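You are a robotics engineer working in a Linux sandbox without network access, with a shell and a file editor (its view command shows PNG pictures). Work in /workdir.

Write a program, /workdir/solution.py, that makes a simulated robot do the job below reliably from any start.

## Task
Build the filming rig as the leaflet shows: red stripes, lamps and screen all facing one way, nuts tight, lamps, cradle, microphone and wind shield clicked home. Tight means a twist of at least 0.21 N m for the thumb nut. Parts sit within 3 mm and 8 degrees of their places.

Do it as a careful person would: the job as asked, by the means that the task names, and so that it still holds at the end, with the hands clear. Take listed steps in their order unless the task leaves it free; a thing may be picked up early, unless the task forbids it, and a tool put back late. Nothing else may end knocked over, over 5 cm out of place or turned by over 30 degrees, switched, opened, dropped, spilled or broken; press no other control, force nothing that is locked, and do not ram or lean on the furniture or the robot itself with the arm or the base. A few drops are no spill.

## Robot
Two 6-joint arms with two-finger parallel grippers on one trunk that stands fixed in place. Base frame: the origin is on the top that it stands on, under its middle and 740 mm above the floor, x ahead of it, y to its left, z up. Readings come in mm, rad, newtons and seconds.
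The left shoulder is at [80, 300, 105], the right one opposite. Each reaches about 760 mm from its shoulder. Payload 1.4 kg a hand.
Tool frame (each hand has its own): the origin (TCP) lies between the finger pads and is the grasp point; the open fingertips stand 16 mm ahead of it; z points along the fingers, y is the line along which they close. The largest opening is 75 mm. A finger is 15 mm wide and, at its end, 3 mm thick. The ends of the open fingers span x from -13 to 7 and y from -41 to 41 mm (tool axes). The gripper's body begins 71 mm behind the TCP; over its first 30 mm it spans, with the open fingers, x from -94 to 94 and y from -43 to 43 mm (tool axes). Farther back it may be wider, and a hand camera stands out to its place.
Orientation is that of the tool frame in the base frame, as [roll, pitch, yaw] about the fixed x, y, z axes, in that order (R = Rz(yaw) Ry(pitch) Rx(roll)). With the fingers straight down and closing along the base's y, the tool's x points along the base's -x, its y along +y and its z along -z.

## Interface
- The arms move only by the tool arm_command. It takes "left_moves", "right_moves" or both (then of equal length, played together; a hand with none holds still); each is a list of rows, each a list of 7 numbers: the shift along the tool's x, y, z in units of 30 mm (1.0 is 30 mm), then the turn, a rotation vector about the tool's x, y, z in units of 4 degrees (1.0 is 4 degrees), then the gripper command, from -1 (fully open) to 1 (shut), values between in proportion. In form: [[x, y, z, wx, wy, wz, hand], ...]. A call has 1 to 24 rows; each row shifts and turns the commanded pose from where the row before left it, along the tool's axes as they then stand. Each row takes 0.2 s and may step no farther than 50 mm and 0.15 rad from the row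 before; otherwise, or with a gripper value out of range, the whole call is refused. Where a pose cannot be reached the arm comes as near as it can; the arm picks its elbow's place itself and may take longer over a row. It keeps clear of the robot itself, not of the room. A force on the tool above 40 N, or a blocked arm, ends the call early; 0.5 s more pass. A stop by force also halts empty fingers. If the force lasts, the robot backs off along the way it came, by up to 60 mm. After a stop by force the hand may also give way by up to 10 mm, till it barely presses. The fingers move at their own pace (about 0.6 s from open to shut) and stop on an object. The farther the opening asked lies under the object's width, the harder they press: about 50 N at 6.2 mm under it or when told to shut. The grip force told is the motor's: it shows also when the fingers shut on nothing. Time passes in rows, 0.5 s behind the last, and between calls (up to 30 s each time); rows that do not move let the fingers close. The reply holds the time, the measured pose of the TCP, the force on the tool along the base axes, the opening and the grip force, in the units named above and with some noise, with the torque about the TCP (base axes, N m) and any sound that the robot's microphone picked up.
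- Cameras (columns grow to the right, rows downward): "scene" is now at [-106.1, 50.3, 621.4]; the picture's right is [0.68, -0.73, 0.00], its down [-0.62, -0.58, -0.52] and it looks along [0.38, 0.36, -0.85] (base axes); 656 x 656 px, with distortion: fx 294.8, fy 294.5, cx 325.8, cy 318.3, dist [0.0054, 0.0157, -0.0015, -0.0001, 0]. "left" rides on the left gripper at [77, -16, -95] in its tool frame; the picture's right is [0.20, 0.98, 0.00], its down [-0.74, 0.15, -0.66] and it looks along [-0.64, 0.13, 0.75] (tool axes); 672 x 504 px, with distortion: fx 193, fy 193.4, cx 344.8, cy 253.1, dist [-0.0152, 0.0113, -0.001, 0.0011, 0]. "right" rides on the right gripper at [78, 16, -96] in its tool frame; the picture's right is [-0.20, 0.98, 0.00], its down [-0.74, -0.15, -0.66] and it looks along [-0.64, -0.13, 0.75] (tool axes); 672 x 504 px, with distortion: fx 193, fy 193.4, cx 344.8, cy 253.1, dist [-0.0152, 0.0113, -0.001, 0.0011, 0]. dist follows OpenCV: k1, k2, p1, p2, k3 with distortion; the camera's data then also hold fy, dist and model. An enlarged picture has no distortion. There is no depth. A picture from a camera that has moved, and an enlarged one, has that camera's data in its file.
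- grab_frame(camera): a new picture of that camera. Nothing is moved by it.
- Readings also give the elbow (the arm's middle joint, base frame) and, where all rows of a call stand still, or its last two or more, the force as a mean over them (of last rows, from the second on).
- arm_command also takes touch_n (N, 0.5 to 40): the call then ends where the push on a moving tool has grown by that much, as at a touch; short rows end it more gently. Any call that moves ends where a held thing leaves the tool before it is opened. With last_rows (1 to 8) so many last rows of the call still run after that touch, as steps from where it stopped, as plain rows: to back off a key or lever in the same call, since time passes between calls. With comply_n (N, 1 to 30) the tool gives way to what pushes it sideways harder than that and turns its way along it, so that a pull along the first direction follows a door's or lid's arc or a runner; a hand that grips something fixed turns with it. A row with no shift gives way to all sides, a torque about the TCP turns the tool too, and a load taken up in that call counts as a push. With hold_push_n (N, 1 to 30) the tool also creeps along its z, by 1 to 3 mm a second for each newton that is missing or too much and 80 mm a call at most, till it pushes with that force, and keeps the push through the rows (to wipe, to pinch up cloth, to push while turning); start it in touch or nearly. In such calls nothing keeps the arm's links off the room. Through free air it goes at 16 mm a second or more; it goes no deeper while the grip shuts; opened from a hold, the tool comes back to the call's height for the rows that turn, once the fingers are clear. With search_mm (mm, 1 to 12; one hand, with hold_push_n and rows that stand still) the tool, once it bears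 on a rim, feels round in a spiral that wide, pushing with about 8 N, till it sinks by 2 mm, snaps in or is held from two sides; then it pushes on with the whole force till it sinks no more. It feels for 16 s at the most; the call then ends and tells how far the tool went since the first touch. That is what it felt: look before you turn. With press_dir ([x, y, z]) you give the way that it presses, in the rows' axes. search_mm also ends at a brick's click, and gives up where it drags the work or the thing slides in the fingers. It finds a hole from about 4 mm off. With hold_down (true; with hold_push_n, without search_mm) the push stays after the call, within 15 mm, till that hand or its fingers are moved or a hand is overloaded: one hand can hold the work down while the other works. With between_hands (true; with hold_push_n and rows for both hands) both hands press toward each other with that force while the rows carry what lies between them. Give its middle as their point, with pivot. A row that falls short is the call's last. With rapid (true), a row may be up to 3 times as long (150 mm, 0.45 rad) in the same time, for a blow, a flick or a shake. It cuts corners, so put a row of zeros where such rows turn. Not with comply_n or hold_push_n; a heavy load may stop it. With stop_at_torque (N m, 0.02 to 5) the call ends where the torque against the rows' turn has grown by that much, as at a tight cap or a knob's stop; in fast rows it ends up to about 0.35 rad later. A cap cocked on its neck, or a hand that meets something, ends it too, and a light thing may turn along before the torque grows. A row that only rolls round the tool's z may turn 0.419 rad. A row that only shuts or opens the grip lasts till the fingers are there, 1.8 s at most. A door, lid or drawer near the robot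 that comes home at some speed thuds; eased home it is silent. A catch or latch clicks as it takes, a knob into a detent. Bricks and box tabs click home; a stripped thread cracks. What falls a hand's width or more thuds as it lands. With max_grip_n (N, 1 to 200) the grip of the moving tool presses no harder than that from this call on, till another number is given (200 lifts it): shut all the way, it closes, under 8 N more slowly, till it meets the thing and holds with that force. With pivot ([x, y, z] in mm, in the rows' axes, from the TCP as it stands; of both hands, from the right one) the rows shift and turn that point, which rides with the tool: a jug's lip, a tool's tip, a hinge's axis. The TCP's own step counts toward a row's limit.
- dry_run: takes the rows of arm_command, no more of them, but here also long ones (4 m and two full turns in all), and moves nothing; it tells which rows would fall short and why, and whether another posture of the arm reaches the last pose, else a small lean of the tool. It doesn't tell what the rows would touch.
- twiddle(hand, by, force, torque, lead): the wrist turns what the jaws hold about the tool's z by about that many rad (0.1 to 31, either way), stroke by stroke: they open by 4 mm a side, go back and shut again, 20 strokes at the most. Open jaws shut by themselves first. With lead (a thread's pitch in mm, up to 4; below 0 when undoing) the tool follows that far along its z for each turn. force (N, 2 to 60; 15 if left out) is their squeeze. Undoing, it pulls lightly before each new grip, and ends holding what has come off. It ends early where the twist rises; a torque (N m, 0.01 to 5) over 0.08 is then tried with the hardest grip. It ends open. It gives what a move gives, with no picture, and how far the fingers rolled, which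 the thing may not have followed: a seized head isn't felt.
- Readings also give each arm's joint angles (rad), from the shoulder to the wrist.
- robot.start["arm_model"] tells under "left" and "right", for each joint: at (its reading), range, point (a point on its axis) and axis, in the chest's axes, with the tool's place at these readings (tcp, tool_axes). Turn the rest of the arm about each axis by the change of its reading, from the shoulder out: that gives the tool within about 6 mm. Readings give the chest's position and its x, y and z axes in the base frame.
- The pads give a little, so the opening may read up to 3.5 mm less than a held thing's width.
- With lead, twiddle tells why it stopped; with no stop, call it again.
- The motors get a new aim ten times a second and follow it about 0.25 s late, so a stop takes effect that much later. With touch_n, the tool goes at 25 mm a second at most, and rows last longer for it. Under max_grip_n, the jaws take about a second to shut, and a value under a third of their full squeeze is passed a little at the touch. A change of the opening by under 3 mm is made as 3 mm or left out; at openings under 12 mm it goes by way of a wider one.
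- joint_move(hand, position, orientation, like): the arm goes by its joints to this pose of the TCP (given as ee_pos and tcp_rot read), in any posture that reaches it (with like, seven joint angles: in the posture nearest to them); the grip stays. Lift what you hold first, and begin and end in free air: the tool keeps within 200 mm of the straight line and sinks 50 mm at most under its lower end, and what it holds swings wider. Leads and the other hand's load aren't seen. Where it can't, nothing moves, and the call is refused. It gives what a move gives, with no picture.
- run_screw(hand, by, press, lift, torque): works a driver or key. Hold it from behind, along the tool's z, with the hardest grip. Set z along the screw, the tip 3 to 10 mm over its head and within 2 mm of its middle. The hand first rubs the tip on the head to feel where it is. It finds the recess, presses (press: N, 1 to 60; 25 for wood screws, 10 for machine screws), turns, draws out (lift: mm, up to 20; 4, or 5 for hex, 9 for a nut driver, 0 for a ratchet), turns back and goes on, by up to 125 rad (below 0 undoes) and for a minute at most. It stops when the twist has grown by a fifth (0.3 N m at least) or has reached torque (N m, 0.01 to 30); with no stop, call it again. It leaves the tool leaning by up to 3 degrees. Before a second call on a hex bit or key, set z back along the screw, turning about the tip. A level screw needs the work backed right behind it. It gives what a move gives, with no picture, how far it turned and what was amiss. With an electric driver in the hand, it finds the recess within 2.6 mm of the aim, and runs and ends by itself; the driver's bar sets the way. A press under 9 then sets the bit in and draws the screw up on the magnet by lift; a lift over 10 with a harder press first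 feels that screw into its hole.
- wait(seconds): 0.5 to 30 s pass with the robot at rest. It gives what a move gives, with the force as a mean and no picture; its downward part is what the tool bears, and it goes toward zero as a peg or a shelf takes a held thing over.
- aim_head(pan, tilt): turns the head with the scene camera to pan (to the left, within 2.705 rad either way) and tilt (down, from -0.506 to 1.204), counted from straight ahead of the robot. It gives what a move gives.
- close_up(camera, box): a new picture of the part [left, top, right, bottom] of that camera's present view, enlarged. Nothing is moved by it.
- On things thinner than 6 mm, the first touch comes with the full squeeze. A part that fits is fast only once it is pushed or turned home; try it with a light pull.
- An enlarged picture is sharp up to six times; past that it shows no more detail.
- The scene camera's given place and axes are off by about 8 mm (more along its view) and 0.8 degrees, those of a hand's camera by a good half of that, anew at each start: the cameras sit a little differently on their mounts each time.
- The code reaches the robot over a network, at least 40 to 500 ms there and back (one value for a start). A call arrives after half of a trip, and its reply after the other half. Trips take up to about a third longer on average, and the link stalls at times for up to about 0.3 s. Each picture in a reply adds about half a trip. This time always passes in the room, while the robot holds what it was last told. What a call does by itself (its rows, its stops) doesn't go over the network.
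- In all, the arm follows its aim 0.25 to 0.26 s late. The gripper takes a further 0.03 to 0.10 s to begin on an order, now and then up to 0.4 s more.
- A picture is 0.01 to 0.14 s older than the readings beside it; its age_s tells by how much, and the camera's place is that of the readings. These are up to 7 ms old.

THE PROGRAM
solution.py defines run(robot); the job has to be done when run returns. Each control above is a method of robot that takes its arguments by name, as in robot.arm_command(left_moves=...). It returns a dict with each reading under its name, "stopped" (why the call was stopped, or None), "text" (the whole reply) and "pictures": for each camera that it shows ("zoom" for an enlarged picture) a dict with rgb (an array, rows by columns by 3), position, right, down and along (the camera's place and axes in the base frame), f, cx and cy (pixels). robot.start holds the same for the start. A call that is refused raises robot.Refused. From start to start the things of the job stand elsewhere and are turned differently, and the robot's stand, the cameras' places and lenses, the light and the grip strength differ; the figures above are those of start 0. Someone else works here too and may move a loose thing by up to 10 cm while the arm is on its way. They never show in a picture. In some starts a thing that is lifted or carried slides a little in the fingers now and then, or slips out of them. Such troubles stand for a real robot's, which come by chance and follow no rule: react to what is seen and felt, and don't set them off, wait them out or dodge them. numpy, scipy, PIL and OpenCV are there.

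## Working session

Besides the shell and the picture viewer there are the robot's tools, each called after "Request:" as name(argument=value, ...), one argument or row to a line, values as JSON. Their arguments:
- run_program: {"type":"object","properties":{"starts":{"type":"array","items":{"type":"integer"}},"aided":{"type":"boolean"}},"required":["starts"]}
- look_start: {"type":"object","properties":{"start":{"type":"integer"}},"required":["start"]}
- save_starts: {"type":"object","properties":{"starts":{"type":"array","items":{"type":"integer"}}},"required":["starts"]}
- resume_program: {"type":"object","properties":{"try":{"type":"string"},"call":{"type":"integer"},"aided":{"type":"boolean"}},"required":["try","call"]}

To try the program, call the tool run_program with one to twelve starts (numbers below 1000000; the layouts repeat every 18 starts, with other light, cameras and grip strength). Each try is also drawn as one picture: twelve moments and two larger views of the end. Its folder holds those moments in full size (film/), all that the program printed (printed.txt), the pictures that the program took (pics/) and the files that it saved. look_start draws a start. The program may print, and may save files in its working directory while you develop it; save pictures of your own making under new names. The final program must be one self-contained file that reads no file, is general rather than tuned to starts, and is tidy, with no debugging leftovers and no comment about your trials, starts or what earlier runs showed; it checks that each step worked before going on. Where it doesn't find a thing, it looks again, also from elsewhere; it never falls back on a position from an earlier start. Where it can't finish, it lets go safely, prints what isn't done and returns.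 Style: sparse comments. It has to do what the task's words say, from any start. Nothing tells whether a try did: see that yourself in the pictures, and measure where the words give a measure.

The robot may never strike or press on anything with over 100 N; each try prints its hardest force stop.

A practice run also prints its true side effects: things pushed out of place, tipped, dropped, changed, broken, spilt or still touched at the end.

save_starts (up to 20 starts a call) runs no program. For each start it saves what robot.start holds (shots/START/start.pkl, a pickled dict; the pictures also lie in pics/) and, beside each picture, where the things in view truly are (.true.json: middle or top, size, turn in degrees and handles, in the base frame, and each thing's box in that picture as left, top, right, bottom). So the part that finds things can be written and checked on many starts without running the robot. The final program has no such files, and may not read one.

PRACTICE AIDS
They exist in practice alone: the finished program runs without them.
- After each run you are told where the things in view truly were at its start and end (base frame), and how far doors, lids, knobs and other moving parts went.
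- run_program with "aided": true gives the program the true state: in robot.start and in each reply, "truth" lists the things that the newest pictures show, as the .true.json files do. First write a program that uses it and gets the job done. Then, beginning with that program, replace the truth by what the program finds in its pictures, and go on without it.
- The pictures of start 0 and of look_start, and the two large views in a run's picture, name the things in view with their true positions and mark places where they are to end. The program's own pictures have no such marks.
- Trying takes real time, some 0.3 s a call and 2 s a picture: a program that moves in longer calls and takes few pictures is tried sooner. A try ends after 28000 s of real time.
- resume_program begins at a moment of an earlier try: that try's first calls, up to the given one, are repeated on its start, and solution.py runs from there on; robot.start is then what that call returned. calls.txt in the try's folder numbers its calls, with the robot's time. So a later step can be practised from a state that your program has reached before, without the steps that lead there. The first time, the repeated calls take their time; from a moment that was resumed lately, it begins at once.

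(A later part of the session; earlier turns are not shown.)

```bash
cd /workdir && cat src/55_motion.py src/60_eye.py
```

```text
class Trouble(Exception):
    """A step that did not work."""


class OutOfReach(Trouble):
    """No grasp serves both ends of a part's way."""


def tool_pose(point, heading, tilt):
    """Fingers down, leaning by tilt toward the heading; the camera is on the side behind."""
    return frame(point, rot(EZ * heading * DEG) @ rot(-EY * tilt * DEG) @ np.diag([-1.0, 1, -1]))


def cloud(bodies, T):
    """Points on the skin of some bodies, in the frame T."""
    return np.vstack([apply(inv(T) @ b.pose, b.shape.skin) for b in bodies])


class Obstacles:
    def __init__(self, bodies):
        self.items = []
        for b in bodies:
            corners = apply(b.pose, b.shape.corners)
            self.items.append((inv(b.pose), b.shape, corners.min(0), corners.max(0)))

    def gap(self, points, most=20.0, table=True):
        """The least distance of some points from these bodies and the table."""
        lo, hi = points.min(0), points.max(0)
        most = min(most, lo[2]) if table else most
        for T, shape, low, high in self.items:
            reach = max(most, 0)
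            if (lo < high + reach).all() and (hi > low - reach).all():
                near = ((points > low - reach) & (points < high + reach)).all(1)
                most = min(most, shape.distance(apply(T, points[near]), reach))
        return most


class Arm(Limb):
    """Moves a tool to true poses, as far as the arm's errors are known.

    The joints are springs, so the arm presses by aiming its joints past a target posture.
    """
    STIFFNESS = np.array([80.0, 80, 80, 10, 10, 10])

    def __init__(self, robot, world, side):
        super().__init__(world, Chain(robot.start, side), side)
        self.robot, self.hand, self.heard = robot, -1.0, ""
        self.take(robot.start)
        self.rest()
        self.home = tool_pose(self.chain.foot + (350, 0, 150), 0, 10)

    @property
    def pose(self):
        return self.tool.pose

    def bearing(self, point):
        return np.arctan2(*(point - self.chain.foot)[1::-1]) / DEG

    def rest(self):
        """Takes it that the command is where the tool is."""
        self.aim, self.target, self.trim, self.lead = self.read, self.q, np.zeros(6), np.zeros(6)

    def take(self, reply):
        self.reply, self.read, self.gap = reply, pose_in(reply, self.side), reply[self.side + "_finger_gap"]
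        self.squeeze = reply[self.side + "_grasp_force"]
        self.heard += str(reply.get("heard", ""))
        self.update(self.read)
        self.open_to(self.gap)

    def play(self, postures, **options):
        rows = []
        for T in self.chain.forward(np.reshape(postures, (-1, 6)))[0]:
            start, twist = self.aim, between(self.aim, T)
            n = int(max(norm(twist[:3]) / 48, norm(twist[3:]) / 0.145)) + 1
            for k in range(n):
                step = inv(self.aim) @ twisted(start, twist * (k + 1) / n, start[:3, 3])
                rows.append([float(v) for v in (*step[:3, 3] / 30, *rotvec(step[:3, :3]) / (4 * DEG), self.hand)])
                self.aim = self.aim @ step
            self.aim = T
        for i in range(0, len(rows), 24):
            self.take(self.robot.arm_command(**{self.side + "_moves": rows[i:i + 24]}, **options))
            if reason := self.reply["stopped"]:
                self.rest()
                if "the measured one" not in reason:
                    self.command_rest()
                raise Trouble(reason)

    def command_rest(self):
        """Sets the command to where the tool is, since rows only count from the command."""
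        place = {key: list(self.reply[f"{self.side}_{name}"])
                 for key, name in (("position", "ee_pos"), ("orientation", "tcp_rot"), ("like", "joint angles"))}
        with suppress(self.robot.Refused):
            self.take(self.robot.joint_move(hand=self.side, **place))

    def aim_fingers(self, gap):
        self.hand = float(np.clip(1 - gap / 37.5, -1, 1))

    def grip(self, gap):
        self.aim_fingers(gap)
        self.play(self.target + self.lead)

    def twist(self, axis, point):
        """The torque in N m that the joints' springs bring to bear about an axis; friction takes some."""
        turned = twisted(self.tool_at(self.target), np.r_[0, 0, 0, axis * DEG], point)
        way = (self.joints_for(turned, self.target)[0] - self.target) / DEG
        return self.STIFFNESS * (self.target + self.lead - self.q) @ way

    def follow(self, poses, push=0.0, at=None, **options):
        """Goes through poses close to each other, and ends pressing down at a point with a force."""
        q = self.joints_for(poses, self.target)
        if not np.isfinite(q).all():
            raise Trouble("a pose is out of reach")
        T, points, axes = self.chain.forward(q[-1] + self.bend(q[-1]))
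        torque = (np.cross((T[:3, 3] if at is None else at) - points, -EZ * push / 1000) * axes).sum(1)
        lead = self.trim + torque / self.STIFFNESS
        steps = max(len(q), int(np.abs(lead - self.lead).max() / (2 * DEG)) + 1)
        q = q[np.minimum(np.arange(steps), len(q) - 1)] + np.linspace(self.lead, lead, steps + 1)[1:]
        self.target, self.lead = q[-1] - lead, lead
        self.play(q, **options)

    def move(self, goal, step=10.0, **options):
        start = self.tool_at(self.target)
        twist = between(start, goal)
        n = int(max(norm(twist[:3]) / step, norm(twist[3:]) / (step * 0.006))) + 1
        self.follow([twisted(start, twist * (k + 1) / n, start[:3, 3]) for k in range(n)], **options)

    def learn(self, gain=0.7):
        """Makes up, from the next move on, for what sag and friction have left of a free move."""
        self.trim = self.trim + gain * (self.target - self.q)

    def settle(self, goal, within=0.6, tries=3):
        for _ in range(tries):
            self.move(goal)
            self.learn()
            if norm(between(self.pose, goal)[:3]) < within:
                break

    def travel(self, goal):
        """Goes by the joints to a pose, around all that is known to stand in the way."""
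        end = self.joints_for(goal)[0]
        if self.chain.room(end) < 0:
            raise Trouble("a pose is out of reach")
        legs = [[]]
        for a, b in pairwise(self.route(self.q, end)):
            n = int(1.5 * self.length(a, b) / 36) + 2
            if len(legs[-1]) + n > 24:
                legs.append([])
            t = np.arange(1, n + 1) / n
            legs[-1] += list(a + np.outer(t * t * (3 - 2 * t), b - a))
        self.target, self.trim, self.lead = end, np.zeros(6), np.zeros(6)
        for leg in filter(len, legs):
            self.play(leg)

    def leaned(self, pose, pivot, axis=None, room=1.5):
        """The pose, leaned outward about a point as far as the wrist needs to reach it."""
        outward = np.cross(pose[:3, 3] - self.chain.foot, EZ)
        axis = unit(outward if axis is None else axis * (axis @ outward))
        poses = [twisted(pose, np.r_[0, 0, 0, axis * lean * DEG], pivot) for lean in np.r_[0:6:0.5, 6:25]]
        rooms = self.chain.room(self.joints_for(poses))
        return poses[np.argmax(rooms >= min(room, rooms.max()))]

    def surroundings(self):
        """Points on the hand and its load, in the tool's frame, and all else that is known."""
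        carried = self.world.family(self.tool)
        return cloud(carried, self.pose), Obstacles([b for b in self.world.known() if b not in carried])

    def clearance(self, pose):
        points, room = self.surroundings()
        return room.gap(apply(pose, points))

    def length(self, a, b):
        """How far the tool goes between two postures, with a turn of one radian as 260 mm."""
        T = self.chain.forward(np.linspace(a, b, 9))[0]
        turns = norm(rotvec(T[1:, :3, :3] @ T[:-1, :3, :3].swapaxes(1, 2)), axis=1)
        return 8 * max(norm(np.diff(T[:, :3, 3], axis=0), axis=1).max(), 260 * turns.max())

    def above(self, q):
        """Ways up from a posture, each a list of postures; the tool leans out where it must."""
        T = self.tool_at(q)
        out = unit((T[:3, 3] - self.chain.foot) * (1, 1, 0))
        ways = [[]]
        for rise in (20, 50, 90, 140, 200):
            poses = [twisted(T, np.r_[rise * EZ + away * out, np.cross(out, EZ) * lean * DEG], T[:3, 3])
                     for away, lean in ((0, 0), (0, 8), (15, 8), (0, 16), (25, 16), (10, 25), (50, 25), (30, 35), (80, 35), (80, 50))]
            found = self.joints_for(poses, q)
            found = found[(self.chain.room(found) > 1) & (self.chain.self_gap(found) > 4)]
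            if len(found):
                ways += [way + [found[0]] for way in ways[:3]]
        return ways

    def route(self, start, end, margin=14.0):
        points, room = self.surroundings()
        ends = self.tool_at(np.array([start, end]))
        tight = np.array([room.gap(apply(T, points)) for T in ends]) - 2.5

        @cache
        def slack(a, b):
            q = np.linspace(a, b, int(self.length(a, b) / 10) + 2)
            least = min(0, self.chain.self_gap(q).min() - min(2, self.chain.self_gap(np.array([start, end])).min()))
            for T in self.tool_at(q):
                away = norm(ends[:, :3, 3] - T[:3, 3], axis=1)
                least = min(least, room.gap(apply(T, points), margin) - min(margin, *(tight + 0.12 * away)))
                if least < -6:
                    break
            return least

        paths = [[start, *up, *down[::-1], end] for up in self.above(start) for down in self.above(end)]
        paths.sort(key=lambda path: norm(np.diff(path, axis=0) * (1, 1, 1, 0.6, 0.4, 0.2), axis=1).sum() + 0.05 * len(path))
        best = -6, None
        for path in paths:
            least = 0
            for a, b in sorted(pairwise(map(tuple, path)), key=lambda leg: norm(np.subtract(*leg))):
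                least = min(least, slack(a, b))
                if least <= best[0]:
                    break
            if least > best[0]:
                best = least, path
            if least == 0:
                break
        if best[1] is None:
            raise Trouble("no clear way for the arm")
        return best[1]


SIGNS = {
    "base": (12, range(-180, 180, 6), [("grey", (-66, 54), both(126)), ("red", (59, 67), both(124))]),
    "tray": (20, range(-90, 90, 6), [("wood", both(81), both(91))]),
    "bar": (14, range(-90, 90, 2), [("red", (13, 18), both(153))]),
    "remote": (18, range(-90, 90, 15), [("grey", both(4), both(4, -11)), ("grey", both(4), both(4, 11))]),
    "nut": (11, [0], [("brass", both(11), both(11))]),
    "shield": (18, [0], [("yellow", both(13), both(13))]),
}
TABLE, CELL = np.array([(-60, -360), (660, 1060)]), 2.0


class Eye:
    """Looks with a hand's camera and tells the world what it sees."""

    def __init__(self, arm):
        self.arm, self.world, self.camera = arm, arm.world, arm.camera
        first = arm.robot.start["pictures"][arm.side]
        self.white = self.table_colour(View(first, self.camera, 1))
        self.lens = View(first, self.camera, self.white)
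        self.fit(self.lens, arm.fingers)

    def table_colour(self, view):
        grid = np.mgrid[140:390:5, -300:300:5, 0:1].reshape(3, -1).T + self.arm.chain.foot
        uv, depth = view.project(grid)
        rgb = view.rgb[tuple(uv[view.inside(uv) & (depth > 0)].astype(int).T[::-1])]
        level = rgb.min(1)
        return np.median(rgb[level > np.percentile(level, 55)], axis=0)

    def picture(self, points=None):
        """A new picture, enlarged to hold these points if any are given."""
        robot, side, size = self.arm.robot, self.arm.side, self.lens.size
        if points is None:
            picture = robot.grab_frame(camera=side)["pictures"][side]
        else:
            uv = self.lens.project(points)[0].clip(0, size)
            half = size * np.clip((np.ptp(uv, axis=0) / size).max() / 2 + 0.02, 1 / 10, 0.5)
            middle = ((uv.min(0) + uv.max(0)) / 2).clip(half, size - half)
            picture = robot.close_up(camera=side, box=[int(v) for v in np.r_[middle - half, middle + half]])["pictures"]["zoom"]
        self.arm.read = pose_of(picture) @ inv(self.arm.chain.mount)
        self.arm.update(self.arm.read)
        return View(picture, self.camera, self.white)

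    def fit(self, view, bodies, least=0.35, loosen=None):
        """Fits bodies, also with more doubt if loosen adds some; a poor fit is not taken in."""
        world = self.world
        first = world.save()
        best = world.fit(view, bodies)
        if loosen and not best > 0.85:
            plain = world.save()
            world.restore(first)
            loosen()
            share = world.fit(view, bodies)
            if share > np.nan_to_num(best) + 0.07:
                best = share
            else:
                world.restore(plain)
        if not best >= least:
            world.restore(first)
        return best

    def agreement(self, view, body):
        """How much of one body's outline shows where it is thought to be, 0 to 1."""
        e = Edges(view, [body], [b for b in self.world.known() if b is not self.camera])
        if len(e.uv) < 12:
            return np.nan
        scale = view.f[0] / e.depth
        e.measure(3 + scale)
        vote = np.bincount(e.edge)[e.edge] ** -0.5
        return float(e.match(0 * scale, np.maximum(1.3, 0.6 * scale))[1] @ vote / vote.sum())

    def in_plain_view(self, view, body):
        uv, depth = view.project(apply(body.pose, body.shape.skin))
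        others = [b for b in self.world.known() if b not in self.world.family(body) and b is not self.camera]
        free = self.uncovered(view, others)[tuple(uv.clip(0, view.size - 1).astype(int).T[::-1])]
        return np.mean((free > 0) & (depth > 25) & (depth < 350)) > 0.5

    def uncovered(self, view, bodies):
        """Where the picture is valid and shows none of these bodies."""
        mask = view.valid.copy()
        for b in bodies:
            for _, corners in b.shape.solids:
                uv, depth = view.project(apply(b.pose, corners))
                if (depth > 5).sum() > 2:
                    hull = cv2.convexHull(uv[depth > 5].clip(-3000, 3000).astype(np.int32))
                    cv2.fillConvexPoly(mask, hull, 0)
        return cv2.erode(mask, np.ones((5, 5), np.uint8))

    def sightings(self, view, sign, others):
        """The likeliest (score, x, y, yaw) of a pattern of paints, on a top view of the table."""
        height, yaws, patches = sign
        x, y = np.meshgrid(*(np.arange(lo, hi, CELL) for lo, hi in TABLE.T))
        uv, depth = view.project(np.dstack([x, y, 0 * x + height]))
        uv = np.where(depth[..., None] > 30, uv, -9).astype(np.float32)
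        eye = view.pose[:3, 3]
        seen = cv2.remap(self.uncovered(view, others), uv, None, cv2.INTER_NEAREST, borderValue=0)
        seen = np.float32(seen * (np.hypot(x - eye[0], y - eye[1]) < 1.7 * eye[2]))
        if not seen.any():
            return []
        rgb = cv2.remap(view.rgb, uv, None, cv2.INTER_LINEAR)
        layers = np.float32(np.dstack([seen] + [paint_match(rgb, paint) * seen for paint, _, _ in patches]))
        left, top, w, h = cv2.boundingRect(np.uint8(seen))
        middle, n = np.array([left + w / 2, top + h / 2]), int(np.hypot(w, h) / 2)
        pad = int(max(np.abs([xs, ys]).max() for _, xs, ys in patches) / CELL) + 16
        found = []
        for yaw in yaws:
            R = rot(EZ * yaw * DEG)[:2, :2]
            turned = cv2.warpAffine(layers, np.c_[R, middle - R @ (n + pad, n + pad)], (2 * (n + pad),) * 2,
                                    flags=cv2.INTER_LINEAR | cv2.WARP_INVERSE_MAP)
            sums = cv2.integral(turned, sdepth=cv2.CV_32F)

            def total(xs, ys, grow, layer):
                (x0, x1), (y0, y1) = np.rint((np.array([xs, ys]) + (-grow, grow)) / CELL + 0.5).astype(int) + pad
                parts = [sums[j:j + 2 * n:2, i:i + 2 * n:2, [0, layer]] for j in (y0, y1) for i in (x0, x1)]
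                return parts[0] - parts[1] - parts[2] + parts[3], (x1 - x0) * (y1 - y0)

            score = 1
            for k, (_, xs, ys) in enumerate(patches):
                gap = 4 + 0.04 * min(np.ptp(xs), np.ptp(ys))
                (inner, area), (near, near_area), (far, far_area) = (total(xs, ys, i * gap, k + 1) for i in range(3))
                ring, ring_area = far - near, far_area - near_area
                on = inner[..., 1] / np.maximum(inner[..., 0], 0.7 * area)
                off = ring[..., 1] / np.maximum(ring[..., 0], 1)
                score = score * (on - 1.6 * off).clip(0) ** (1 / len(patches)) * (ring[..., 0] > 0.4 * ring_area)
            score = np.float32(score)
            for i, j in np.argwhere((score > 0.2) & (score == cv2.dilate(score, np.ones((9, 9)))))[:50]:
                found.append((score[i, j], *TABLE[0] + CELL * (middle + R @ (2 * j - n, 2 * i - n)), yaw))
        apart = []
        for sighting in sorted(found, reverse=True):
            at = np.array(sighting[1:3])
            if np.abs(at - TABLE).min() > 110 and all(norm(at - other[1:3]) > 25 + (pad - 16) * CELL / 2 for other in apart):
                apart.append(sighting)
        return [sighting for sighting in apart[:3] if sighting[0] > 0.55 * apart[0][0]]

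    def find(self, view, body):
        """Searches a picture for a thing that stands on the table."""
        world = self.world
        first, group = world.save(), world.family(body)
        others = [b for b in world.known() if b not in group and b is not self.camera]
        best = (0.55 if body.kind in PARTS else 0.46), first
        for _, x, y, yaw in self.sightings(view, SIGNS[body.kind], others):
            turns = {"tray": (0, 90, 180, 270), "bar": (0, 180), "remote": (0, 180)}.get(body.kind, (0,))
            for turn in sorted(turns, key=lambda turn: abs(wrap(yaw + turn))):
                world.restore(first)
                pose = frame((x, y, 0), yaw=yaw + turn)
                if body.kind == "bar" and turn:
                    pose = pose @ frame((-30.4, 0, 0))
                world.put(body, None, pose, (60, 60, 0), (0, 0, 0 if body.kind == "shield" else 20))
                across = np.linalg.svd([pose[:3, 3] - self.camera.pose[:3, 3]])[2][1:]
                rows = world.relative(body, self.camera, pose[:3, 3])
                world.measure(np.vstack([across @ rows[:3], rows[5]]), np.zeros(3), (4, 4, 4 * DEG))
                share = world.fit(view, group, tries=1500)
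                if share > best[0] + 0.04:
                    best = share, world.save()
                if best[0] > 0.62:
                    break
        world.restore(best[1])
        return best[1] is not first
```

```bash
cd /workdir && cat src/65_grasp.py src/68_scene.py
```

```text
@dataclass
class Grasp:
    pose: np.ndarray        # the tool's, in the part's frame
    width: float
    drop: float             # how far the part is left to slide home by itself
    cost: float


@dataclass
class Part:
    """How a kind of part is held and set in."""
    grasps: list
    entry: float            # height over its seat at which it enters what takes it
    turns: tuple = (0,)     # turns about its axis that change nothing
    clicks: bool = False
    soft: bool = False
    rim: float = 0          # how far a wall beside the entry stands higher


def holds(width, points, headings, tilts, drops=(0,)):
    """Earlier points, small tilts and short drops are preferred."""
    return [Grasp(tool_pose(point, heading, tilt), width, drop, 0.6 * rank + abs(tilt) / 12 + drop / 8)
            for rank, point in enumerate(points) for heading in headings for tilt in tilts for drop in drops]


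ANY_TURN, FLATS, ACROSS = tuple(range(0, 360, 15)), tuple(range(0, 360, 30)), (-90, 90)
PARTS = {
    "remote": Part(holds(29.5, [(0, 0, 19)], ACROSS, (0, 10, -10, 20)), 5.5),
    "microphone": Part(holds(21.8, [(0, 0, 44), (0, 0, 50)], (0,), (0, 10, 20)), 12, ANY_TURN, clicks=True),
    "shield": Part(holds(34, [(0, 0, 24)], (0,), (0, 10, 20, 30)), 23, ANY_TURN, clicks=True, soft=True),
    "tube": Part(holds(21.8, [(0, 0, 50), (0, 0, 60)], (0,), range(0, 45, 5), (0, 15, 30)), 110, ANY_TURN),
    "bar": Part(holds(35.6, [(0, y, 19) for y in (0, 25, -25, 45, -45, 60, -60)], ACROSS, range(-10, 25, 5)), 30),
    "nut": Part(holds(29, [(0, 0, 19)], (0,), (0,), (8,)), 16.5, FLATS),
    "cradle": Part(holds(59.8, [(-7, 0, 69), (-8, 0, 72)], (0, 180), range(-10, 45, 5))
                   + holds(19.6, [(0, 0, 34)], ACROSS, range(-20, 35, 5)), 12, clicks=True),
    "lamp": Part(holds(53.6, [(0, 0, 52), (0, 0, 58), (0, 0, 46), (0, 0, 64), (6, 0, 64)], (0, 180), range(-10, 45, 5)),
                 12, clicks=True),
    "battery": Part(holds(35.6, [(-1, 0, 51), (0, 0, 45)], (0, 180), range(-10, 55, 5), (0, 4, 11))
                    + holds(11.7, [(0, 0, 52), (0, 0, 46)], ACROSS, range(-45, 70, 5), (4, 11)), 28, rim=10),
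    "filter": Part(holds(45.6, [(-2, 0, 55), (-2, 0, 48)], (0, 180), range(-10, 55, 5), (8, 15))
                   + holds(3.4, [(0, 0, 57), (0, 0, 50)], ACROSS, range(-45, 70, 5), (8, 15)), 46),
    "phone": Part(holds(8.4, [(0, y, z) for y in (0, 20, -20, 45, -45, 58, -58) for z in (56, 42)], ACROSS, range(-45, 65, 5)), 19),
}
FAR_NUT = Part(holds(29, [(0, 0, 17), (0, 0, 19)], (0,), range(0, 50, 5)), 0, FLATS)
PHONE_GIVEN = Part(holds(8.4, [(0, y, 54) for y in (45, 52, 59)], (90,), range(-10, 15, 5)), 0)
PHONE_TAKEN = Part(holds(8.4, [(0, -52, 56), (0, -58, 54)], (90,), range(50, 80, 5)), 19)


def choose_grasp(arm, body, part, start, end):
    """The grasp, and a turn of the end pose, that serve both ends of a part's way best."""
    world, chain = arm.world, arm.chain
    hand = world.family(arm.tool)
    others = Obstacles([b for b in world.known() if b not in hand and b is not body])
    ends = [(start, 16, lambda grasp: (0, 45, 15)),
            (end, 8, lambda grasp: (grasp.drop, (grasp.drop + part.entry) / 2, part.entry + 3))]

    @cache
    def opened(gap):
        arm.open_to(min(75, gap))
        points = cloud(hand, arm.pose)
        arm.open_to(arm.gap)
        return points

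    costs = []
    for pose, _, rises in ends:
        goals = [shifted(pose @ frame(yaw=turn) @ grasp.pose, rise * EZ)
                 for grasp in part.grasps for turn in part.turns for rise in rises(grasp)[::2]]
        q = arm.joints_for(goals).reshape(len(part.grasps), len(part.turns), 2, 6)
        room, gap = chain.room(q), np.nan_to_num(chain.self_gap(q)).min(2)
        fits = (room[..., 0] > 1.5) & (room[..., 1] > -1.5) & (gap > 3)
        room = room.min(2)
        cost = (12 - room).clip(0) / 4 + (2 - room).clip(0) + (20 - gap).clip(0) / 10 + np.abs(q[..., 5]).max(2) ** 2 / 3
        costs.append(np.where(fits, cost, np.inf))

    def best_turn(which, k):
        (pose, spare, rises), grasp = ends[which], part.grasps[k]
        points, best = opened(grasp.width + spare), (np.inf, None)
        for i in np.argsort(costs[which][k]):
            if costs[which][k, i] >= best[0]:
                break
            held = frame(yaw=part.turns[i]) @ grasp.pose
            gap = min(others.gap(apply(shifted(pose @ held, rise * EZ), points), 8) for rise in rises(grasp))
            if which == 0:
                gap = min(gap, body.shape.distance(apply(held, points), 8) + 2)
            if gap > 0.8:
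                best = min(best, (costs[which][k, i] + (8 - gap) / 4 + max(0, 3 - gap), part.turns[i]))
        return best

    floor = np.array([grasp.cost for grasp in part.grasps]) + costs[0].min(1) + costs[1].min(1)
    best = np.inf, None
    for k in np.argsort(floor):
        if floor[k] >= best[0]:
            break
        (pick_cost, pick_turn), (place_cost, place_turn) = best_turn(0, k), best_turn(1, k)
        grasp = part.grasps[k]
        if grasp.cost + pick_cost + place_cost < best[0]:
            best = grasp.cost + pick_cost + place_cost, (replace(grasp, pose=frame(yaw=pick_turn) @ grasp.pose), place_turn - pick_turn)
    if best[1] is None:
        raise OutOfReach(f"no way to hold the {body.kind}")
    return best[1]


LOOKOUTS = [(310, 360, 70), (300, 130, 20), (200, 50, -120), (310, 250, -70), (370, 520, -20), (220, 670, 110),
            (400, 660, 40), (420, 60, -40), (410, 300, 0), (300, -60, -60), (230, 500, 60), (330, 780, 70)]
LEFT_ASIDE = tool_pose((300, 560, 170), 50, 20)


class Scene:
    """The arms, the things of the job, and the ways to look at them."""

    def __init__(self, robot):
        self.world = world = World()
        self.left, self.right = Arm(robot, world, "left"), Arm(robot, world, "right")
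        self.eyes = {arm: Eye(arm) for arm in (self.left, self.right)}
        self.base, self.bar, self.remote, self.shield = map(world.add, ("base", "bar", "remote", "shield"))
        self.nuts = [world.add("nut"), world.add("nut")]
        self.trays = lamp_tray, phone_tray = world.add("tray"), world.add("tray")

        def slotted(kind, tray, *place):
            return world.add(kind, tray, frame(place), (0.4, 0.4, 0.1), (0.7, 0.7, 0 if kind in ("tube", "microphone") else 1))

        self.lamps = [slotted("lamp", lamp_tray, -50, y, 8) for y in (48, -48)]
        self.batteries = [slotted("battery", lamp_tray, 10, y, 4) for y in (-48, 48)]
        self.filters = [slotted("filter", lamp_tray, 60, y, 4) for y in (-48, 48)]
        self.phone, self.cradle = slotted("phone", phone_tray, -60, 0, 4), slotted("cradle", phone_tray, -5, 0, 8)
        self.tubes = [slotted("tube", phone_tray, 55, y, 4) for y in (0, 62)]
        self.microphone = slotted("microphone", phone_tray, 55, -62, 8)

    def standing(self):
        """The things that stand on the table, the large ones first."""
        things = [b for b in self.world.bodies if b.parent is None and b.kind != "tool"]
        return sorted(things, key=lambda b: -np.ptp(b.shape.corners[:, :2], axis=0).prod())

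    def holder(self, body):
        return next((arm for arm in self.eyes if body.parent is arm.tool), None)

    def make_way(self, arm):
        """Takes the other hand out of the space between the arms."""
        other, aside = (self.right, self.right.home) if arm is self.left else (self.left, LEFT_ASIDE)
        if norm(between(other.pose, aside)[:3]) > 80:
            other.travel(aside)

    def look(self, arm, points=None):
        """Takes a picture and follows all that is known in it; a wide one is searched for the rest."""
        world, eye = self.world, self.eyes[arm]
        self.view = view = eye.picture(points)
        for body in self.standing():
            if body.local is not None:
                def loosen():
                    arm.fade(0)
                    world.loosen(body, (2, 2, 0), (0, 0, 10 if body.kind == "nut" else 1.5))
                if body.kind in PARTS:
                    world.loosen(body, (0.6, 0.6, 0), (0, 0, 3 if body.kind == "nut" else 0))
                body.share = eye.fit(view, world.family(body), loosen=loosen)
                if body.share > 0.55:
                    body.misses = 0
                elif body.share < 0.35 and eye.in_plain_view(view, body):
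                    body.misses += 1
        for body in world.bodies:
            if body.kind in PARTS and (holder := self.holder(body)):
                world.loosen(body, (0.2, 0, 0.2), (0, 0.3, 2 * (body.kind == "nut")), holder.pose)
                body.share = eye.fit(view, [body], loosen=lambda: world.loosen(body, (3, 0.5, 3), (1, 5, 1), holder.pose))
        for body in self.standing() if points is None else ():
            if (body.local is None or body.misses) and eye.find(view, body):
                body.misses = 0
                self.doubt_overlaps(body)

    def doubt_overlaps(self, body):
        room = Obstacles(self.world.family(body))
        for other in self.standing():
            if other is not body and other.local is not None and room.gap(cloud([other], frame()), table=False) < -3:
                other.misses += 1

    def close_look(self, arm, body, down=0):
        corners = apply(body.pose, body.shape.corners)
        corners = np.vstack([corners, corners - down * EZ])
        self.look(arm, np.vstack([corners + 14 * way for way in (EX, -EX, EY, -EY)]))

    def sees(self, arm, body):
        """Whether the last picture bears out a body's pose."""
        return not self.eyes[arm].agreement(self.view, body) < 0.3

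    def look_from_above(self, arm, x, y, heading):
        """Brings the camera over a place, heading about one way, and looks."""
        poses, costs = [], []
        for turn in range(-90, 91, 30):
            for height in (205, 235, 265):
                at = np.r_[x, y, height] - apply(frame(yaw=heading + turn), (50, 0, 0))
                out = unit((at - arm.chain.foot) * (1, 1, 0))
                for lean in range(0, 55, 5):
                    poses.append(twisted(tool_pose(at, heading + turn, 0), np.r_[0, 0, 0, np.cross(out, EZ) * lean * DEG], at))
                    costs.append(abs(turn) / 3 + lean + height / 10)
        q = arm.joints_for(poses)
        costs = np.where((arm.chain.room(q) > 3) & (arm.chain.self_gap(q) > 10), costs, np.inf)
        self.make_way(arm)
        for k in np.argsort(costs):
            if costs[k] < np.inf and arm.clearance(poses[k]) >= 20:
                arm.travel(poses[k])
                self.look(arm)
                return

    def locate(self, body):
        """Searches for a thing that is not found yet, or was not seen where it had been."""
        places = list(LOOKOUTS)
        if body.local is not None:
            at = body.pose[:3, 3]
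            places.sort(key=lambda place: norm(place[:2] - at[:2]))
            places.insert(0, (*at[:2], self.left.bearing(at)))
        while body.local is None or body.misses:
            if not places:
                raise Trouble(f"the {body.kind} is not to be found")
            self.look_from_above(self.left, *places.pop(0))

    def survey(self):
        for place in LOOKOUTS[:6]:
            self.look_from_above(self.left, *place)
        for body in self.standing():
            self.locate(body)

    def calibrate_right(self):
        """Lets the right hand look at what the left one has found, to learn its own errors."""
        for thing in (self.trays[0], self.base):
            self.look_from_above(self.right, *thing.pose[:2, 3], self.right.bearing(thing.pose[:3, 3]))

    def free_spot(self, arm, body):
        """A place on the table, well within reach, with room round it."""
        room = Obstacles([b for b in self.world.known() if b.root.kind != "tool" and b is not body])
        spots = np.mgrid[150:420:15, -100:700:15, 10:11].reshape(3, -1).T
        reach = norm(spots - arm.chain.foot, axis=1)
        spots = spots[(reach > 260) & (reach < 390)]
        costs = [norm(spot - body.pose[:3, 3]) / 10 - room.gap(spot + np.outer((0, 40, 80), EZ), 70, table=False) for spot in spots]
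        return frame(spots[np.argmin(costs)] * (1, 1, 0))
```

```bash
cd /workdir && cat src/70_task.py; cat dev.py; cat solution.py
```

```text
MEETING = frame((300, 40, 50), yaw=-30)     # where the phone changes hands
PITCH = 1.25


class Seat:
    """Where a part is to end, on the thing that takes it."""

    def __init__(self, body, parent, place):
        self.body, self.parent, self.place, self.part = body, parent, place, PARTS[body.kind]
        self.turn, self.arm, self.grasp, self.clicked = 0, None, None, False

    @property
    def local(self):
        return frame(self.place, yaw=self.turn)

    @property
    def pose(self):
        return self.parent.pose @ self.local

    def offset(self):
        """How far the part is off to the side where it enters, and how high it is."""
        T = inv(self.pose) @ self.body.pose
        return np.r_[apply(T, EZ * max(0, self.part.entry - T[2, 3]))[:2], T[2, 3]]

    def goal(self, arm, height, aside=(0, 0)):
        """The tool's pose that holds the part at a height over the seat."""
        pose = self.pose @ frame((*aside, height)) @ inv(self.body.local)
        mouth = apply(self.pose, (*aside, max(height, self.part.entry)))
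        return arm.leaned(pose, mouth, self.pose[:3, 1] if self.body.kind in ("bar", "phone") else None)


class Builder(Scene):
    def steps(self):
        base, bar, lamps = self.base, self.bar, self.lamps
        yield Seat(self.remote, base, (*BRACKET, 12))
        yield Seat(self.microphone, base, (*SOCKET, 14))
        yield Seat(self.shield, self.microphone, (0, 0, 57))
        yield from (Seat(tube, base, (*post, 12)) for tube, post in zip(self.tubes, POSTS))
        yield Seat(bar, base, (-40, 0, 92))
        yield from (Seat(nut, base, (*post, 106)) for nut, post in zip(self.nuts, POSTS))
        yield Seat(self.cradle, bar, (0, 0, 2))
        yield from (Seat(lamp, bar, (0, y, 2)) for lamp, y in zip(lamps, (135, -135)))
        yield from (Seat(battery, lamp, (-16.5, 0, 34)) for battery, lamp in zip(self.batteries, lamps))
        yield from (Seat(filter_, lamp, (12.4, 0, 26)) for filter_, lamp in zip(self.filters, lamps))
        yield Seat(self.phone, self.cradle, (0, 0, 40))

    def install(self, seat):
        body = seat.body
        for tries_left in reversed(range(6)):
            try:
                if not self.holder(body) and body.parent is not seat.parent:
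                    self.fetch(seat)
                if arm := self.holder(body):
                    seat.arm = arm
                    self.set_in(arm, seat)
                return self.finish(seat)
            except Trouble as trouble:
                if not tries_left:
                    raise
                print(f"Trying the {body.kind} again: {trouble}")
                self.recover(seat)

    def recover(self, seat):
        for arm in self.eyes:
            if seat.body.parent is arm.tool and arm.gap < 0.5 * seat.grasp.width:
                raise Trouble(f"the {seat.body.kind} has slipped out")
        if not self.holder(seat.body):
            self.left.grip(min(75, max(self.left.gap, seat.grasp.width) + 8) if seat.grasp else 75)
        self.back_off(self.holder(seat.body) or self.left, 40)

    def back_off(self, arm, rise):
        arm.trim = np.zeros(6)
        arm.move(arm.leaned(shifted(arm.pose, rise * EZ), arm.pose[:3, 3] + rise * EZ), step=6)

    # Picking up

    def fetch(self, seat):
        body = seat.body

        def plan(arm):
            seat.turn = 0
            seat.grasp, seat.turn = choose_grasp(arm, body, seat.part, body.pose, seat.pose)
            return seat.grasp

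        self.locate(seat.parent.root)
        try:
            self.pick(self.left, body, plan)
        except OutOfReach:
            if body.kind == "nut":
                self.bring_near(seat)
                self.pick(self.left, body, plan)
            else:
                self.calibrate_right()
                self.hand_over(seat) if body.kind == "phone" else self.pick(self.right, body, plan)

    def pick(self, arm, body, plan):
        """Looks from above the planned grasp, planning anew while the part is not where it was thought."""
        for _ in range(5):
            self.locate(body.root)
            self.make_way(arm)
            grasp, planned = plan(arm), body.pose
            clear = body.top - grasp.pose[2, 3] + 18
            arm.aim_fingers(grasp.width + 16)
            above = shifted(planned @ grasp.pose, (clear + 12) * EZ)
            arm.travel(arm.leaned(above, above[:3, 3]))
            self.look(arm)
            if not body.root.misses and norm(between(planned, body.pose)[:3]) < 12:
                above = shifted(body.pose @ grasp.pose, (clear + 3) * EZ)
                arm.move(arm.leaned(above, above[:3, 3]))
                arm.learn()
                self.close_look(arm, body)
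                if not body.root.misses and norm(between(planned, body.pose)[3:]) < 8 * DEG:
                    break
        else:
            raise Trouble(f"the {body.kind} is not seen clearly")
        rise = 18 + (20 - body.pose[2, 3] if body.parent else 10)
        self.seize(arm, body, grasp, 4 * EZ)
        self.back_off(arm, rise)
        self.look(arm)

    def seize(self, arm, body, grasp, short):
        """Stops short of the grasp for a last look, and shuts the fingers on the part."""
        arm.move(shifted(body.pose @ grasp.pose, short))
        arm.learn()
        self.close_look(arm, body)
        if not self.sees(arm, body):
            body.root.misses += body.parent is None
            raise Trouble(f"the {body.kind} is not between the fingers")
        arm.settle(body.pose @ grasp.pose, within=1, tries=2)
        give = 8 * PARTS[body.kind].soft
        arm.grip(grasp.width - give if give else 0)
        if not -4 - give < arm.gap - grasp.width < 2 or arm.squeeze < 1.5:
            raise Trouble(f"the fingers missed the {body.kind}")
        self.take_hold(arm, body, grasp)

    def take_hold(self, arm, body, grasp):
        """The pads centre the part between them and set it square."""
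        world = self.world
        world.attach(body, arm.tool)
        world.loosen(body, (0.3, 3, 0.3), (4, 0.7, 4), arm.pose)
        R = arm.pose[:3, :3]
        miss = between(body.pose @ grasp.pose, arm.pose)
        rows = world.relative(body, arm.tool, arm.pose[:3, 3])
        ways = np.array([np.r_[R[:, 1], 0, 0, 0], np.r_[0, 0, 0, R[:, 0]], np.r_[0, 0, 0, R[:, 2]]])
        world.measure(ways @ rows, ways @ miss, (0.2, 0.4 * DEG, 0.4 * DEG))

    def bring_near(self, seat):
        """Fetches a nut with a leaning hand and sets it down where the hand can stand upright."""
        arm, body = self.left, seat.body
        spot = self.free_spot(arm, body)

        def plan(_):
            nonlocal spot
            seat.grasp, turn = choose_grasp(arm, body, FAR_NUT, body.pose, spot)
            spot = spot @ frame(yaw=turn)
            return seat.grasp

        self.pick(arm, body, plan)
        self.set_down(arm, body, spot)

    def set_down(self, arm, body, spot):
        goal = spot @ inv(body.local)
        arm.travel(shifted(goal, 25 * EZ))
        arm.move(shifted(goal, 6 * EZ))
        arm.learn()
        arm.move(shifted(goal, -EZ), step=3)
        self.world.put(body, None, frame(body.pose[:3, 3] * (1, 1, 0), yaw=yaw_of(body.pose)), (2, 2, 0), (0, 0, 2))
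        arm.grip(arm.gap + 14)
        self.back_off(arm, 30)

    def hand_over(self, seat):
        """Passes the phone to the right hand, for a rig that stands too close to the left arm."""
        body, left, right = seat.body, self.left, self.right
        taken = choose_grasp(right, body, PHONE_TAKEN, MEETING, seat.pose)[0]

        def plan(_):
            right.tool.local = MEETING @ taken.pose
            try:
                seat.grasp = choose_grasp(left, body, PHONE_GIVEN, body.pose, MEETING)[0]
            finally:
                right.tool.local = right.tool_at(right.q)
            return seat.grasp

        self.pick(left, body, plan)
        left.travel(MEETING @ inv(body.local))
        self.look(left)
        right.aim_fingers(30)
        right.travel(body.pose @ shifted(taken.pose, -65 * EY))
        self.look(right)
        right.move(body.pose @ shifted(taken.pose, -42 * EY))
        right.learn()
        self.close_look(right, body)
        self.seize(right, body, taken, -4 * body.pose[:3, 1])
        seat.grasp = taken
        left.grip(30)
        left.move(shifted(left.pose, 50 * body.pose[:3, 1] + 10 * EZ))
        self.make_way(right)
        self.look(right)

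    # Setting in

    def set_in(self, arm, seat):
        body, part, grasp = seat.body, seat.part, seat.grasp
        arm.heard = ""
        arm.travel(seat.goal(arm, part.entry + part.rim + 14))
        self.look(arm)
        for attempt in range(5):
            self.line_up(arm, seat)
            if self.lower(arm, seat, 2.5 + attempt / 2):
                break
        else:
            raise Trouble(f"the {body.kind} does not go in")
        if body.kind == "nut":
            self.swing(arm, seat, -70, 6)
            return self.leave_nut(arm, seat)
        for force in () if grasp.drop else (12, 19, 25, 30, 34) if part.clicks and not part.soft else (4,):
            arm.move(seat.goal(arm, max(0, seat.offset()[2] - 2)), push=force, at=seat.pose[:3, 3])
            if "snap" in arm.heard:
                break
        arm.move(seat.goal(arm, seat.offset()[2]))
        seat.clicked = "snap" in arm.heard
        self.world.put(body, seat.parent, seat.local, (0.3, 0.3, 0.5), 0.7)
        arm.grip(grasp.width + 10)
        self.back_off(arm, body.top - grasp.pose[2, 3] + 26 - grasp.drop)
        self.look(arm)

    def line_up(self, arm, seat):
        top = seat.part.entry + seat.part.rim
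        for height in (top + 7, top + 4):
            arm.move(seat.goal(arm, height), step=6)
            arm.learn()
            self.close_look(arm, seat.body, height - seat.part.entry + 5)
        for _ in range(4):
            arm.move(seat.goal(arm, top + 2))
            arm.learn()
            if norm(seat.offset()[:2]) < 0.7:
                break

    def lower(self, arm, seat, reach):
        """Lowers a part step by step, feeling round in a spiral wherever it is held up."""
        end = seat.grasp.drop + 2 * seat.part.clicks
        while (height := seat.offset()[2]) > end + 3:
            goal = max(end - 2, height - 11)
            arm.move(seat.goal(arm, goal), step=2.5)
            if (height := seat.offset()[2]) > max(goal + 4, end + 3):
                turn = np.arange(1, 25) * np.pi / 4 + 2 * reach
                spiral = np.r_[np.linspace(0.5, reach, 21), 2, 1, 0] * [np.cos(turn), np.sin(turn)]
                arm.follow([seat.goal(arm, height - 4, aside) for aside in spiral.T])
                arm.move(seat.goal(arm, max(end - 2, height - 7)), step=2.5)
                if seat.offset()[2] > max(height - 2.5, end + 3):
                    return False
        return True

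    def inspect(self, arm, seat):
        """Sees that a part is home."""
        body = seat.body
        self.world.loosen(body, (0.8, 0.8, 6), (1.5, 1.5, 0))
        self.close_look(arm, body, -8)
        print("INSPECT", body.kind, seat.offset().round(1), round(lean_of(body.pose), 1))
        if not self.sees(arm, body) or seat.offset()[2] > 3:
            raise Trouble(f"the {body.kind} is not home")
        self.world.put(body, seat.parent, seat.local, (0.3, 0.3, 0.3), 0.7)

    def finish(self, seat):
        if seat.body.kind == "nut":
            return self.screw_down(seat.arm, seat)
        if seat.part.clicks and not seat.clicked:
            self.press_on(seat.arm, seat, (8, 13, 19, 25, 31))
            if not seat.clicked:
                raise Trouble(f"the {seat.body.kind} does not click home")
        with suppress(Trouble): self.inspect(seat.arm, seat)

    def press_on(self, arm, seat, forces):
        """Presses on top of a part with the shut fingers, harder each time, till it clicks."""
        top = seat.body.top
        arm.grip(8)
        pose = seat.pose @ shifted(seat.grasp.pose, top * EZ - apply(seat.grasp.pose, 16 * EZ))
        arm.settle(shifted(pose, 10 * EZ), within=1.5)
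        arm.move(pose, step=3)
        arm.heard = ""
        for force in forces:
            arm.move(pose, push=force, at=apply(pose, 16 * EZ))
            if "snap" in arm.heard:
                seat.clicked = True
                break
        arm.move(shifted(pose, 15 * EZ))
        self.look(arm)

    # The nuts; headings count from the line between the arm's foot and the post

    def over_nut(self, arm, seat, heading, height):
        at = seat.pose[:3, 3] + (height + 19) * EZ
        return arm.leaned(tool_pose(at, arm.bearing(at) + heading, 0), at - 10 * EZ)

    def swing(self, arm, seat, heading, height, **options):
        """Turns the hand about the post, ending at a height of the nut over its seat."""
        now = arm.tool_at(arm.target)
        start = wrap(np.arctan2(-now[0, 1], now[1, 1]) / DEG - arm.bearing(seat.pose[:3, 3])), now[2, 3] - seat.pose[2, 3] - 19
        path = np.linspace(start, (heading, height), int(abs(heading - start[0]) / 7.5) + 2)[1:]
        arm.follow([self.over_nut(arm, seat, *step) for step in path], **options)

    def leave_nut(self, arm, seat):
        nut = seat.body
        self.world.put(nut, seat.parent, frame(seat.place + seat.offset()[2] * EZ, yaw=yaw_of(inv(seat.parent.pose) @ nut.pose)),
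                       (0.2, 0.2, 1), (0.3, 0.3, 8))
        arm.grip(42)

    def regrip(self, arm, seat, heading):
        """Turns the open hand back, sees how high the nut is, and grips it there."""
        self.swing(arm, seat, heading, seat.offset()[2])
        self.close_look(arm, seat.body, 8)
        height = np.clip(seat.offset()[2], 0, 9)
        if norm(between(arm.pose, self.over_nut(arm, seat, heading, height))[:3]) > 2.5:
            arm.move(self.over_nut(arm, seat, heading, height))
        arm.grip(0)
        if abs(arm.gap - 29) > 2:
            raise Trouble("the fingers missed the nut")
        self.world.attach(seat.body, arm.tool)
        return height

    def screw_down(self, arm, seat):
        """Turns a nut down its post, stroke by stroke, till it is tight."""
        arm.trim = np.zeros(6)
        for _ in range(30):
            height = self.regrip(arm, seat, 75)
            try:
                self.swing(arm, seat, -75, height - PITCH * 150 / 360, stop_at_torque=0.3)
                resists = arm.twist(-EZ, seat.pose[:3, 3]) > 0.4
            except Trouble:
                resists = True
            self.leave_nut(arm, seat)
            if resists and self.tighten(arm, seat):
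                self.back_off(arm, 35)
                return
        raise Trouble("the nut does not come tight")

    def tighten(self, arm, seat):
        """Turns on in small steps till the twist is ample, or stays high while the pads slip."""
        height, twists = self.regrip(arm, seat, 45), []
        for heading in range(40, -45, -5):
            self.swing(arm, seat, heading, height)
            twists.append(arm.twist(-EZ, seat.pose[:3, 3]))
            if tight := twists[-1] > 0.7 or sum(twist > 0.47 for twist in twists) > 4:
                break
        arm.move(arm.pose)
        self.leave_nut(arm, seat)
        if tight and height > 2.5:
            raise Trouble("the nut jams above the bar")
        return tight

    def park(self):
        for arm in (self.right, self.left):
            if norm(between(arm.pose, arm.home)[:3]) > 40:
                arm.travel(arm.home)


def run(robot):
    builder = Builder(robot)
    to_do = list(builder.steps())
    try:
        builder.survey()
        while to_do:
            builder.install(to_do[0])
            to_do.pop(0)
    except Trouble as trouble:
        print(f"Stopped: {trouble}. Not in place: {', '.join(seat.body.kind for seat in to_do)}.")
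    builder.park()
"""Dev harness: logs replies, draws fits, compares with truth."""
import sys,os,pickle,time,traceback
sys.path.insert(0,'/workdir')
import core
from core import *
np.set_printoptions(precision=2,suppress=True,linewidth=190)
class Proxy:
    def __init__(s,robot): s._r=robot; s.start=robot.start; s.Refused=robot.Refused; s.n=0; s.log=[]; s.truth={}; s.npic=0; s.times={}; s.note(robot.start)
    def note(s,r):
        if r.get('truth'): s.last_truth=r['truth']
    def __getattr__(s,k):
        if k.startswith('_'): raise AttributeError(k)
        f=getattr(s._r,k)
        def call(**kw):
            s.n+=1; t=time.time(); r=f(**kw); s.note(r); s.times[k]=s.times.get(k,np.zeros(2))+(1,time.time()-t)
            if r.get('pictures'): s.npic+=1
            s.log.append((k,kw,r))
            if r.get('stopped') : print(f'   [{s.n}] STOP',r['stopped'])
            for key in r:
                if 'sound' in key or 'heard' in key: print(f'   [{s.n}] SOUND',key,r[key])
            return r
        return call
class Replay:
    class Refused(Exception): pass
    def __init__(s,path): s.start,s.rec=pickle.load(open(path,'rb')); s.i=0
    def __getattr__(s,k):
        if k.startswith('_'): raise AttributeError(k)
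        def call(**kw):
            if s.i>=len(s.rec): raise SystemExit('end of log')
            kk,_,r=s.rec[s.i]; s.i+=1
            if kk!=k: raise SystemExit(f'diverged at {s.i}: {k} vs {kk}')
            return r
        return call
def overlay(world,view,bodies,s=1):
    im=(255*np.clip(view.rgb*0.8,0,1)**(1/1.4)).astype('u1')
    if s!=1: im=cv2.resize(im,None,fx=s,fy=s,interpolation=cv2.INTER_CUBIC)
    bl=[b for b in world.known() if b is not view.camera]
    if bodies:
        e=Edges(view,bodies,bl,most=4000)
        if len(e.uv):
            e.measure(np.full(len(e.uv),4.)); ag=e.match(np.zeros(len(e.uv)),np.maximum(1.0,0.4*view.f[0]/e.depth))[1]
            for (u,v),a in zip((e.uv+.5)*s-.5,ag):
                cv2.circle(im,(int(u*16),int(v*16)),11,(0,255,0) if a>.3 else (255,0,255),-1,cv2.LINE_AA,4)
    return im
STATE={'view':None,'R':None,'world':None,'out':'.','verbose':True}
def flush():
    v=STATE['view']
    if v is not None:
        w=STATE['world']
        im=overlay(w,v,[b for b in w.known() if b.kind not in('camera','tool')])
        cv2.imwrite(f"{STATE['out']}/ov{v.n:04d}.jpg",im[:,:,::-1],[1,90]); STATE['view']=None
def hook(R):
    STATE['R']=R
    if getattr(core,'_hooked',0): return
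    core._hooked=1
    pic=Eye.picture
    def picture(s,*a,**k):
        flush(); v=pic(s,*a,**k); v.n=STATE['R'].n; STATE['view']=v; STATE['world']=s.world; return v
    Eye.picture=picture
    take=Arm.take
    def take2(s,r): flush(); take(s,r)
    Arm.take=take2
    play=Arm.play
    def play2(s,*a,**k):
        try: play(s,*a,**k)
        finally:
            seat=STATE.get('seat'); who='/'.join(f.name for f in traceback.extract_stack()[-4:-1])
            held=seat is not None and seat.body.parent is s.tool and norm(seat.offset())<130
            print(f'  [{STATE["R"].n}] t{s.reply["time_s"]:.0f} {who} at',s.pose[:3,3].round(),'F',np.round(s.reply[s.side+'_force']),'gap',s.gap,s.squeeze,*(('OFF',seat.offset().round(1),(between(seat.pose,seat.body.pose)[3:]/DEG).round(1)) if held else ()),*extra(s.reply))
    Arm.play=play2
    fit=Eye.fit
    def fit2(s,view,bodies,*a,**k):
        b=bodies[0]; rel=inv(view.pose)@b.pose; t=time.time(); r=fit(s,view,bodies,*a,**k)
        d=between(b.pose,view.pose@rel)
        seat=STATE.get('seat')
        if r==r and (STATE['verbose']>1 or r<.45 or seat is not None and b in (seat.body.root,seat.body,seat.parent.root)): print(f'   [{getattr(view,"n",0)}] fit {b.kind}+{len(bodies)-1} {r:.2f} moved {-d[:3].round(1)} {norm(d[3:])/DEG:.1f}deg {time.time()-t:.1f}s')
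        return r
    Eye.fit=fit2
    agreement=Eye.agreement
    def agreement2(s,view,body):
        r=agreement(s,view,body); print(f'   [{getattr(view,"n",0)}] agreement {body.kind} {r:.2f}'); return r
    Eye.agreement=agreement2
    twist=Arm.twist
    def twist2(s,*a):
        r=twist(s,*a); print(f'      twist {r:.2f} torque',s.reply[s.side+'_torque']); return r
    Arm.twist=twist2
    find=Eye.find
    def find2(s,view,body,*a,**k):
        t=time.time(); r=find(s,view,body,*a,**k)
        if r or STATE['verbose']>1: print(f'   [{getattr(view,"n",0)}] find {body.kind} {r}',body.pose[:3,3].round() if r else '',round(yaw_of(body.pose)) if r else '',f'{time.time()-t:.1f}s')
        return r
    Eye.find=find2
def save(R,name='log.pkl'):
    flush(); pickle.dump((R.start,R.log),open(name,'wb'))
def report(B):
    for l in B.world.limbs: print('errors',l.errors[0]/DEG,l.errors[1]/DEG,l.errors[3]*[1,1,1,57,57,57],l.camera.local[:3,3])
    T=inv(B.base.pose) if B.base.local is not None else np.eye(4)
    for b in B.standing(): print('  ',b.kind,None if b.local is None else ((T@b.pose)[:3,3].round(1),float(round(yaw_of(T@b.pose),1))))
def quiet():
    STATE['stdout']=sys.stdout; sys.stdout=open('dev.txt','w',buffering=1)
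def loud(*a):
    print(*a)
    if STATE.get('stdout') is not None: print(*a,file=STATE['stdout'])
class Pk(pickle.Pickler):
    def persistent_id(s,o):
        if isinstance(o,Proxy): return 'robot'
        if isinstance(o,Shape):
            for k,v in SHAPES.items():
                if v is o: return k
def checkpoint(B,tag):
    flush(); R=STATE['R']
    with open(f'ck{R.n:04d}.pkl','wb') as f: Pk(f).dump(B)
    print(f'== [{R.n}] t={max(a.reply["time_s"] for a in B.world.limbs):.0f} {tag}')
def restore(R,run,n):
    import glob
    u=pickle.Unpickler(open(glob.glob(f'/workdir/runs/{run}*')[0]+f'/ck{n:04d}.pkl','rb')) if False else None
    class U(pickle.Unpickler):
        def persistent_load(s,k): return R if k=='robot' else SHAPES[k]
    R.n=n
    return U(open(glob.glob(f'/workdir/runs/{run}*')[0]+f'/ck{n:04d}.pkl','rb')).load()
def extra(r): return [l for l in r['text'].split('\n') if l and not l.startswith(('left_','right_','chest','head','time','left joints','right joints','truth'))]
def st(a,tag=''):
    print(f'  [{STATE["R"].n}] t{a.reply["time_s"]:.0f} {tag} read',a.read[:3,3].round(1),'lead',between(a.read,a.aim)[:3].round(1),'F',a.reply[a.side+'_force'],'gap',a.gap,*extra(a.reply))
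def rel(body,seat):
    d=between(seat,body.pose); return d[:3].round(2),(d[3:]/DEG).round(1)
def offline(run,n):
    """Builder from checkpoint n with a replay of the later calls."""
    import glob
    d=glob.glob(f'/workdir/runs/{run}*')[0]; rp=Replay(d+'/log.pkl'); R=Proxy(rp)
    first=int(open(d+'/first.txt').read()) if os.path.exists(d+'/first.txt') else 0
    os.makedirs('/tmp/ov',exist_ok=True); STATE['out']='/tmp/ov'; hook(R)
    B=restore(R,run,n); rp.i=n-first
    return B,R
def feed(B,R,upto,look=None):
    """Feeds logged replies to the world without planning; look(view) is called for each picture."""
    rp=R._r
    while R.n<upto and rp.i<len(rp.rec):
        k,kw,r=rp.rec[rp.i]; a=B.right if ('right_moves' in kw or kw.get('camera')=='right' or kw.get('hand')=='right') else B.left
        if k in('grab_frame','close_up'):
            (look or B.look)(a,None if k=='grab_frame' else np.zeros((1,3)))
        else: a.take(getattr(R,k)(**kw))
import sys; sys.path.insert(0,'/workdir')
from dev import *
NAMES={'remote':'shutter remote','microphone':'stick microphone','shield':'wind shield','tube':'spacer tube','bar':'cross bar','nut':'thumb nut','cradle':'phone cradle','lamp':'video lamp','battery':'battery pack','filter':'warm filter','phone':'smartphone'}
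def run(robot):
    quiet(); R=Proxy(robot); hook(R); t0=time.time(); lost=[]
    try:
        B=Builder(R); B.survey(); report(B); checkpoint(B,'survey')
        for k,seat in enumerate(B.steps()):
            STATE['seat']=seat
            if seat.parent in lost or B.bar in lost: lost.append(seat.body); continue
            try: B.install(seat); checkpoint(B,f'{k} {seat.body.kind} done')
            except Trouble as e:
                if 'slipped' not in str(e): raise
                b=seat.body; a=B.holder(b); at=b.pose; checkpoint(B,f'{k} {b.kind} SLIP')
                B.world.put(b,None,None,0,0); B.back_off(a,30); a.grip(60); 
                B.standing=lambda f=Scene.standing: [x for x in f(B) if x not in lost]
                lost.append(b); B.look_from_above(a,*at[:2,3],a.bearing(at[:3,3]))
                loud('SLIP',k,b.kind,R.n,at[:3,3].round(),[(t['centre'],t.get('size'),t['yaw']) for t in R.last_truth if t['name']==NAMES[b.kind]])
                del B.standing; B.world.bodies=[x for x in B.world.bodies if x is not b]
        B.park(); report(B); loud('finished')
    except Exception:
        loud(traceback.format_exc()[-200:])
    loud('calls',R.n,'pics',R.npic,'real',round(time.time()-t0))
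    save(R)
```

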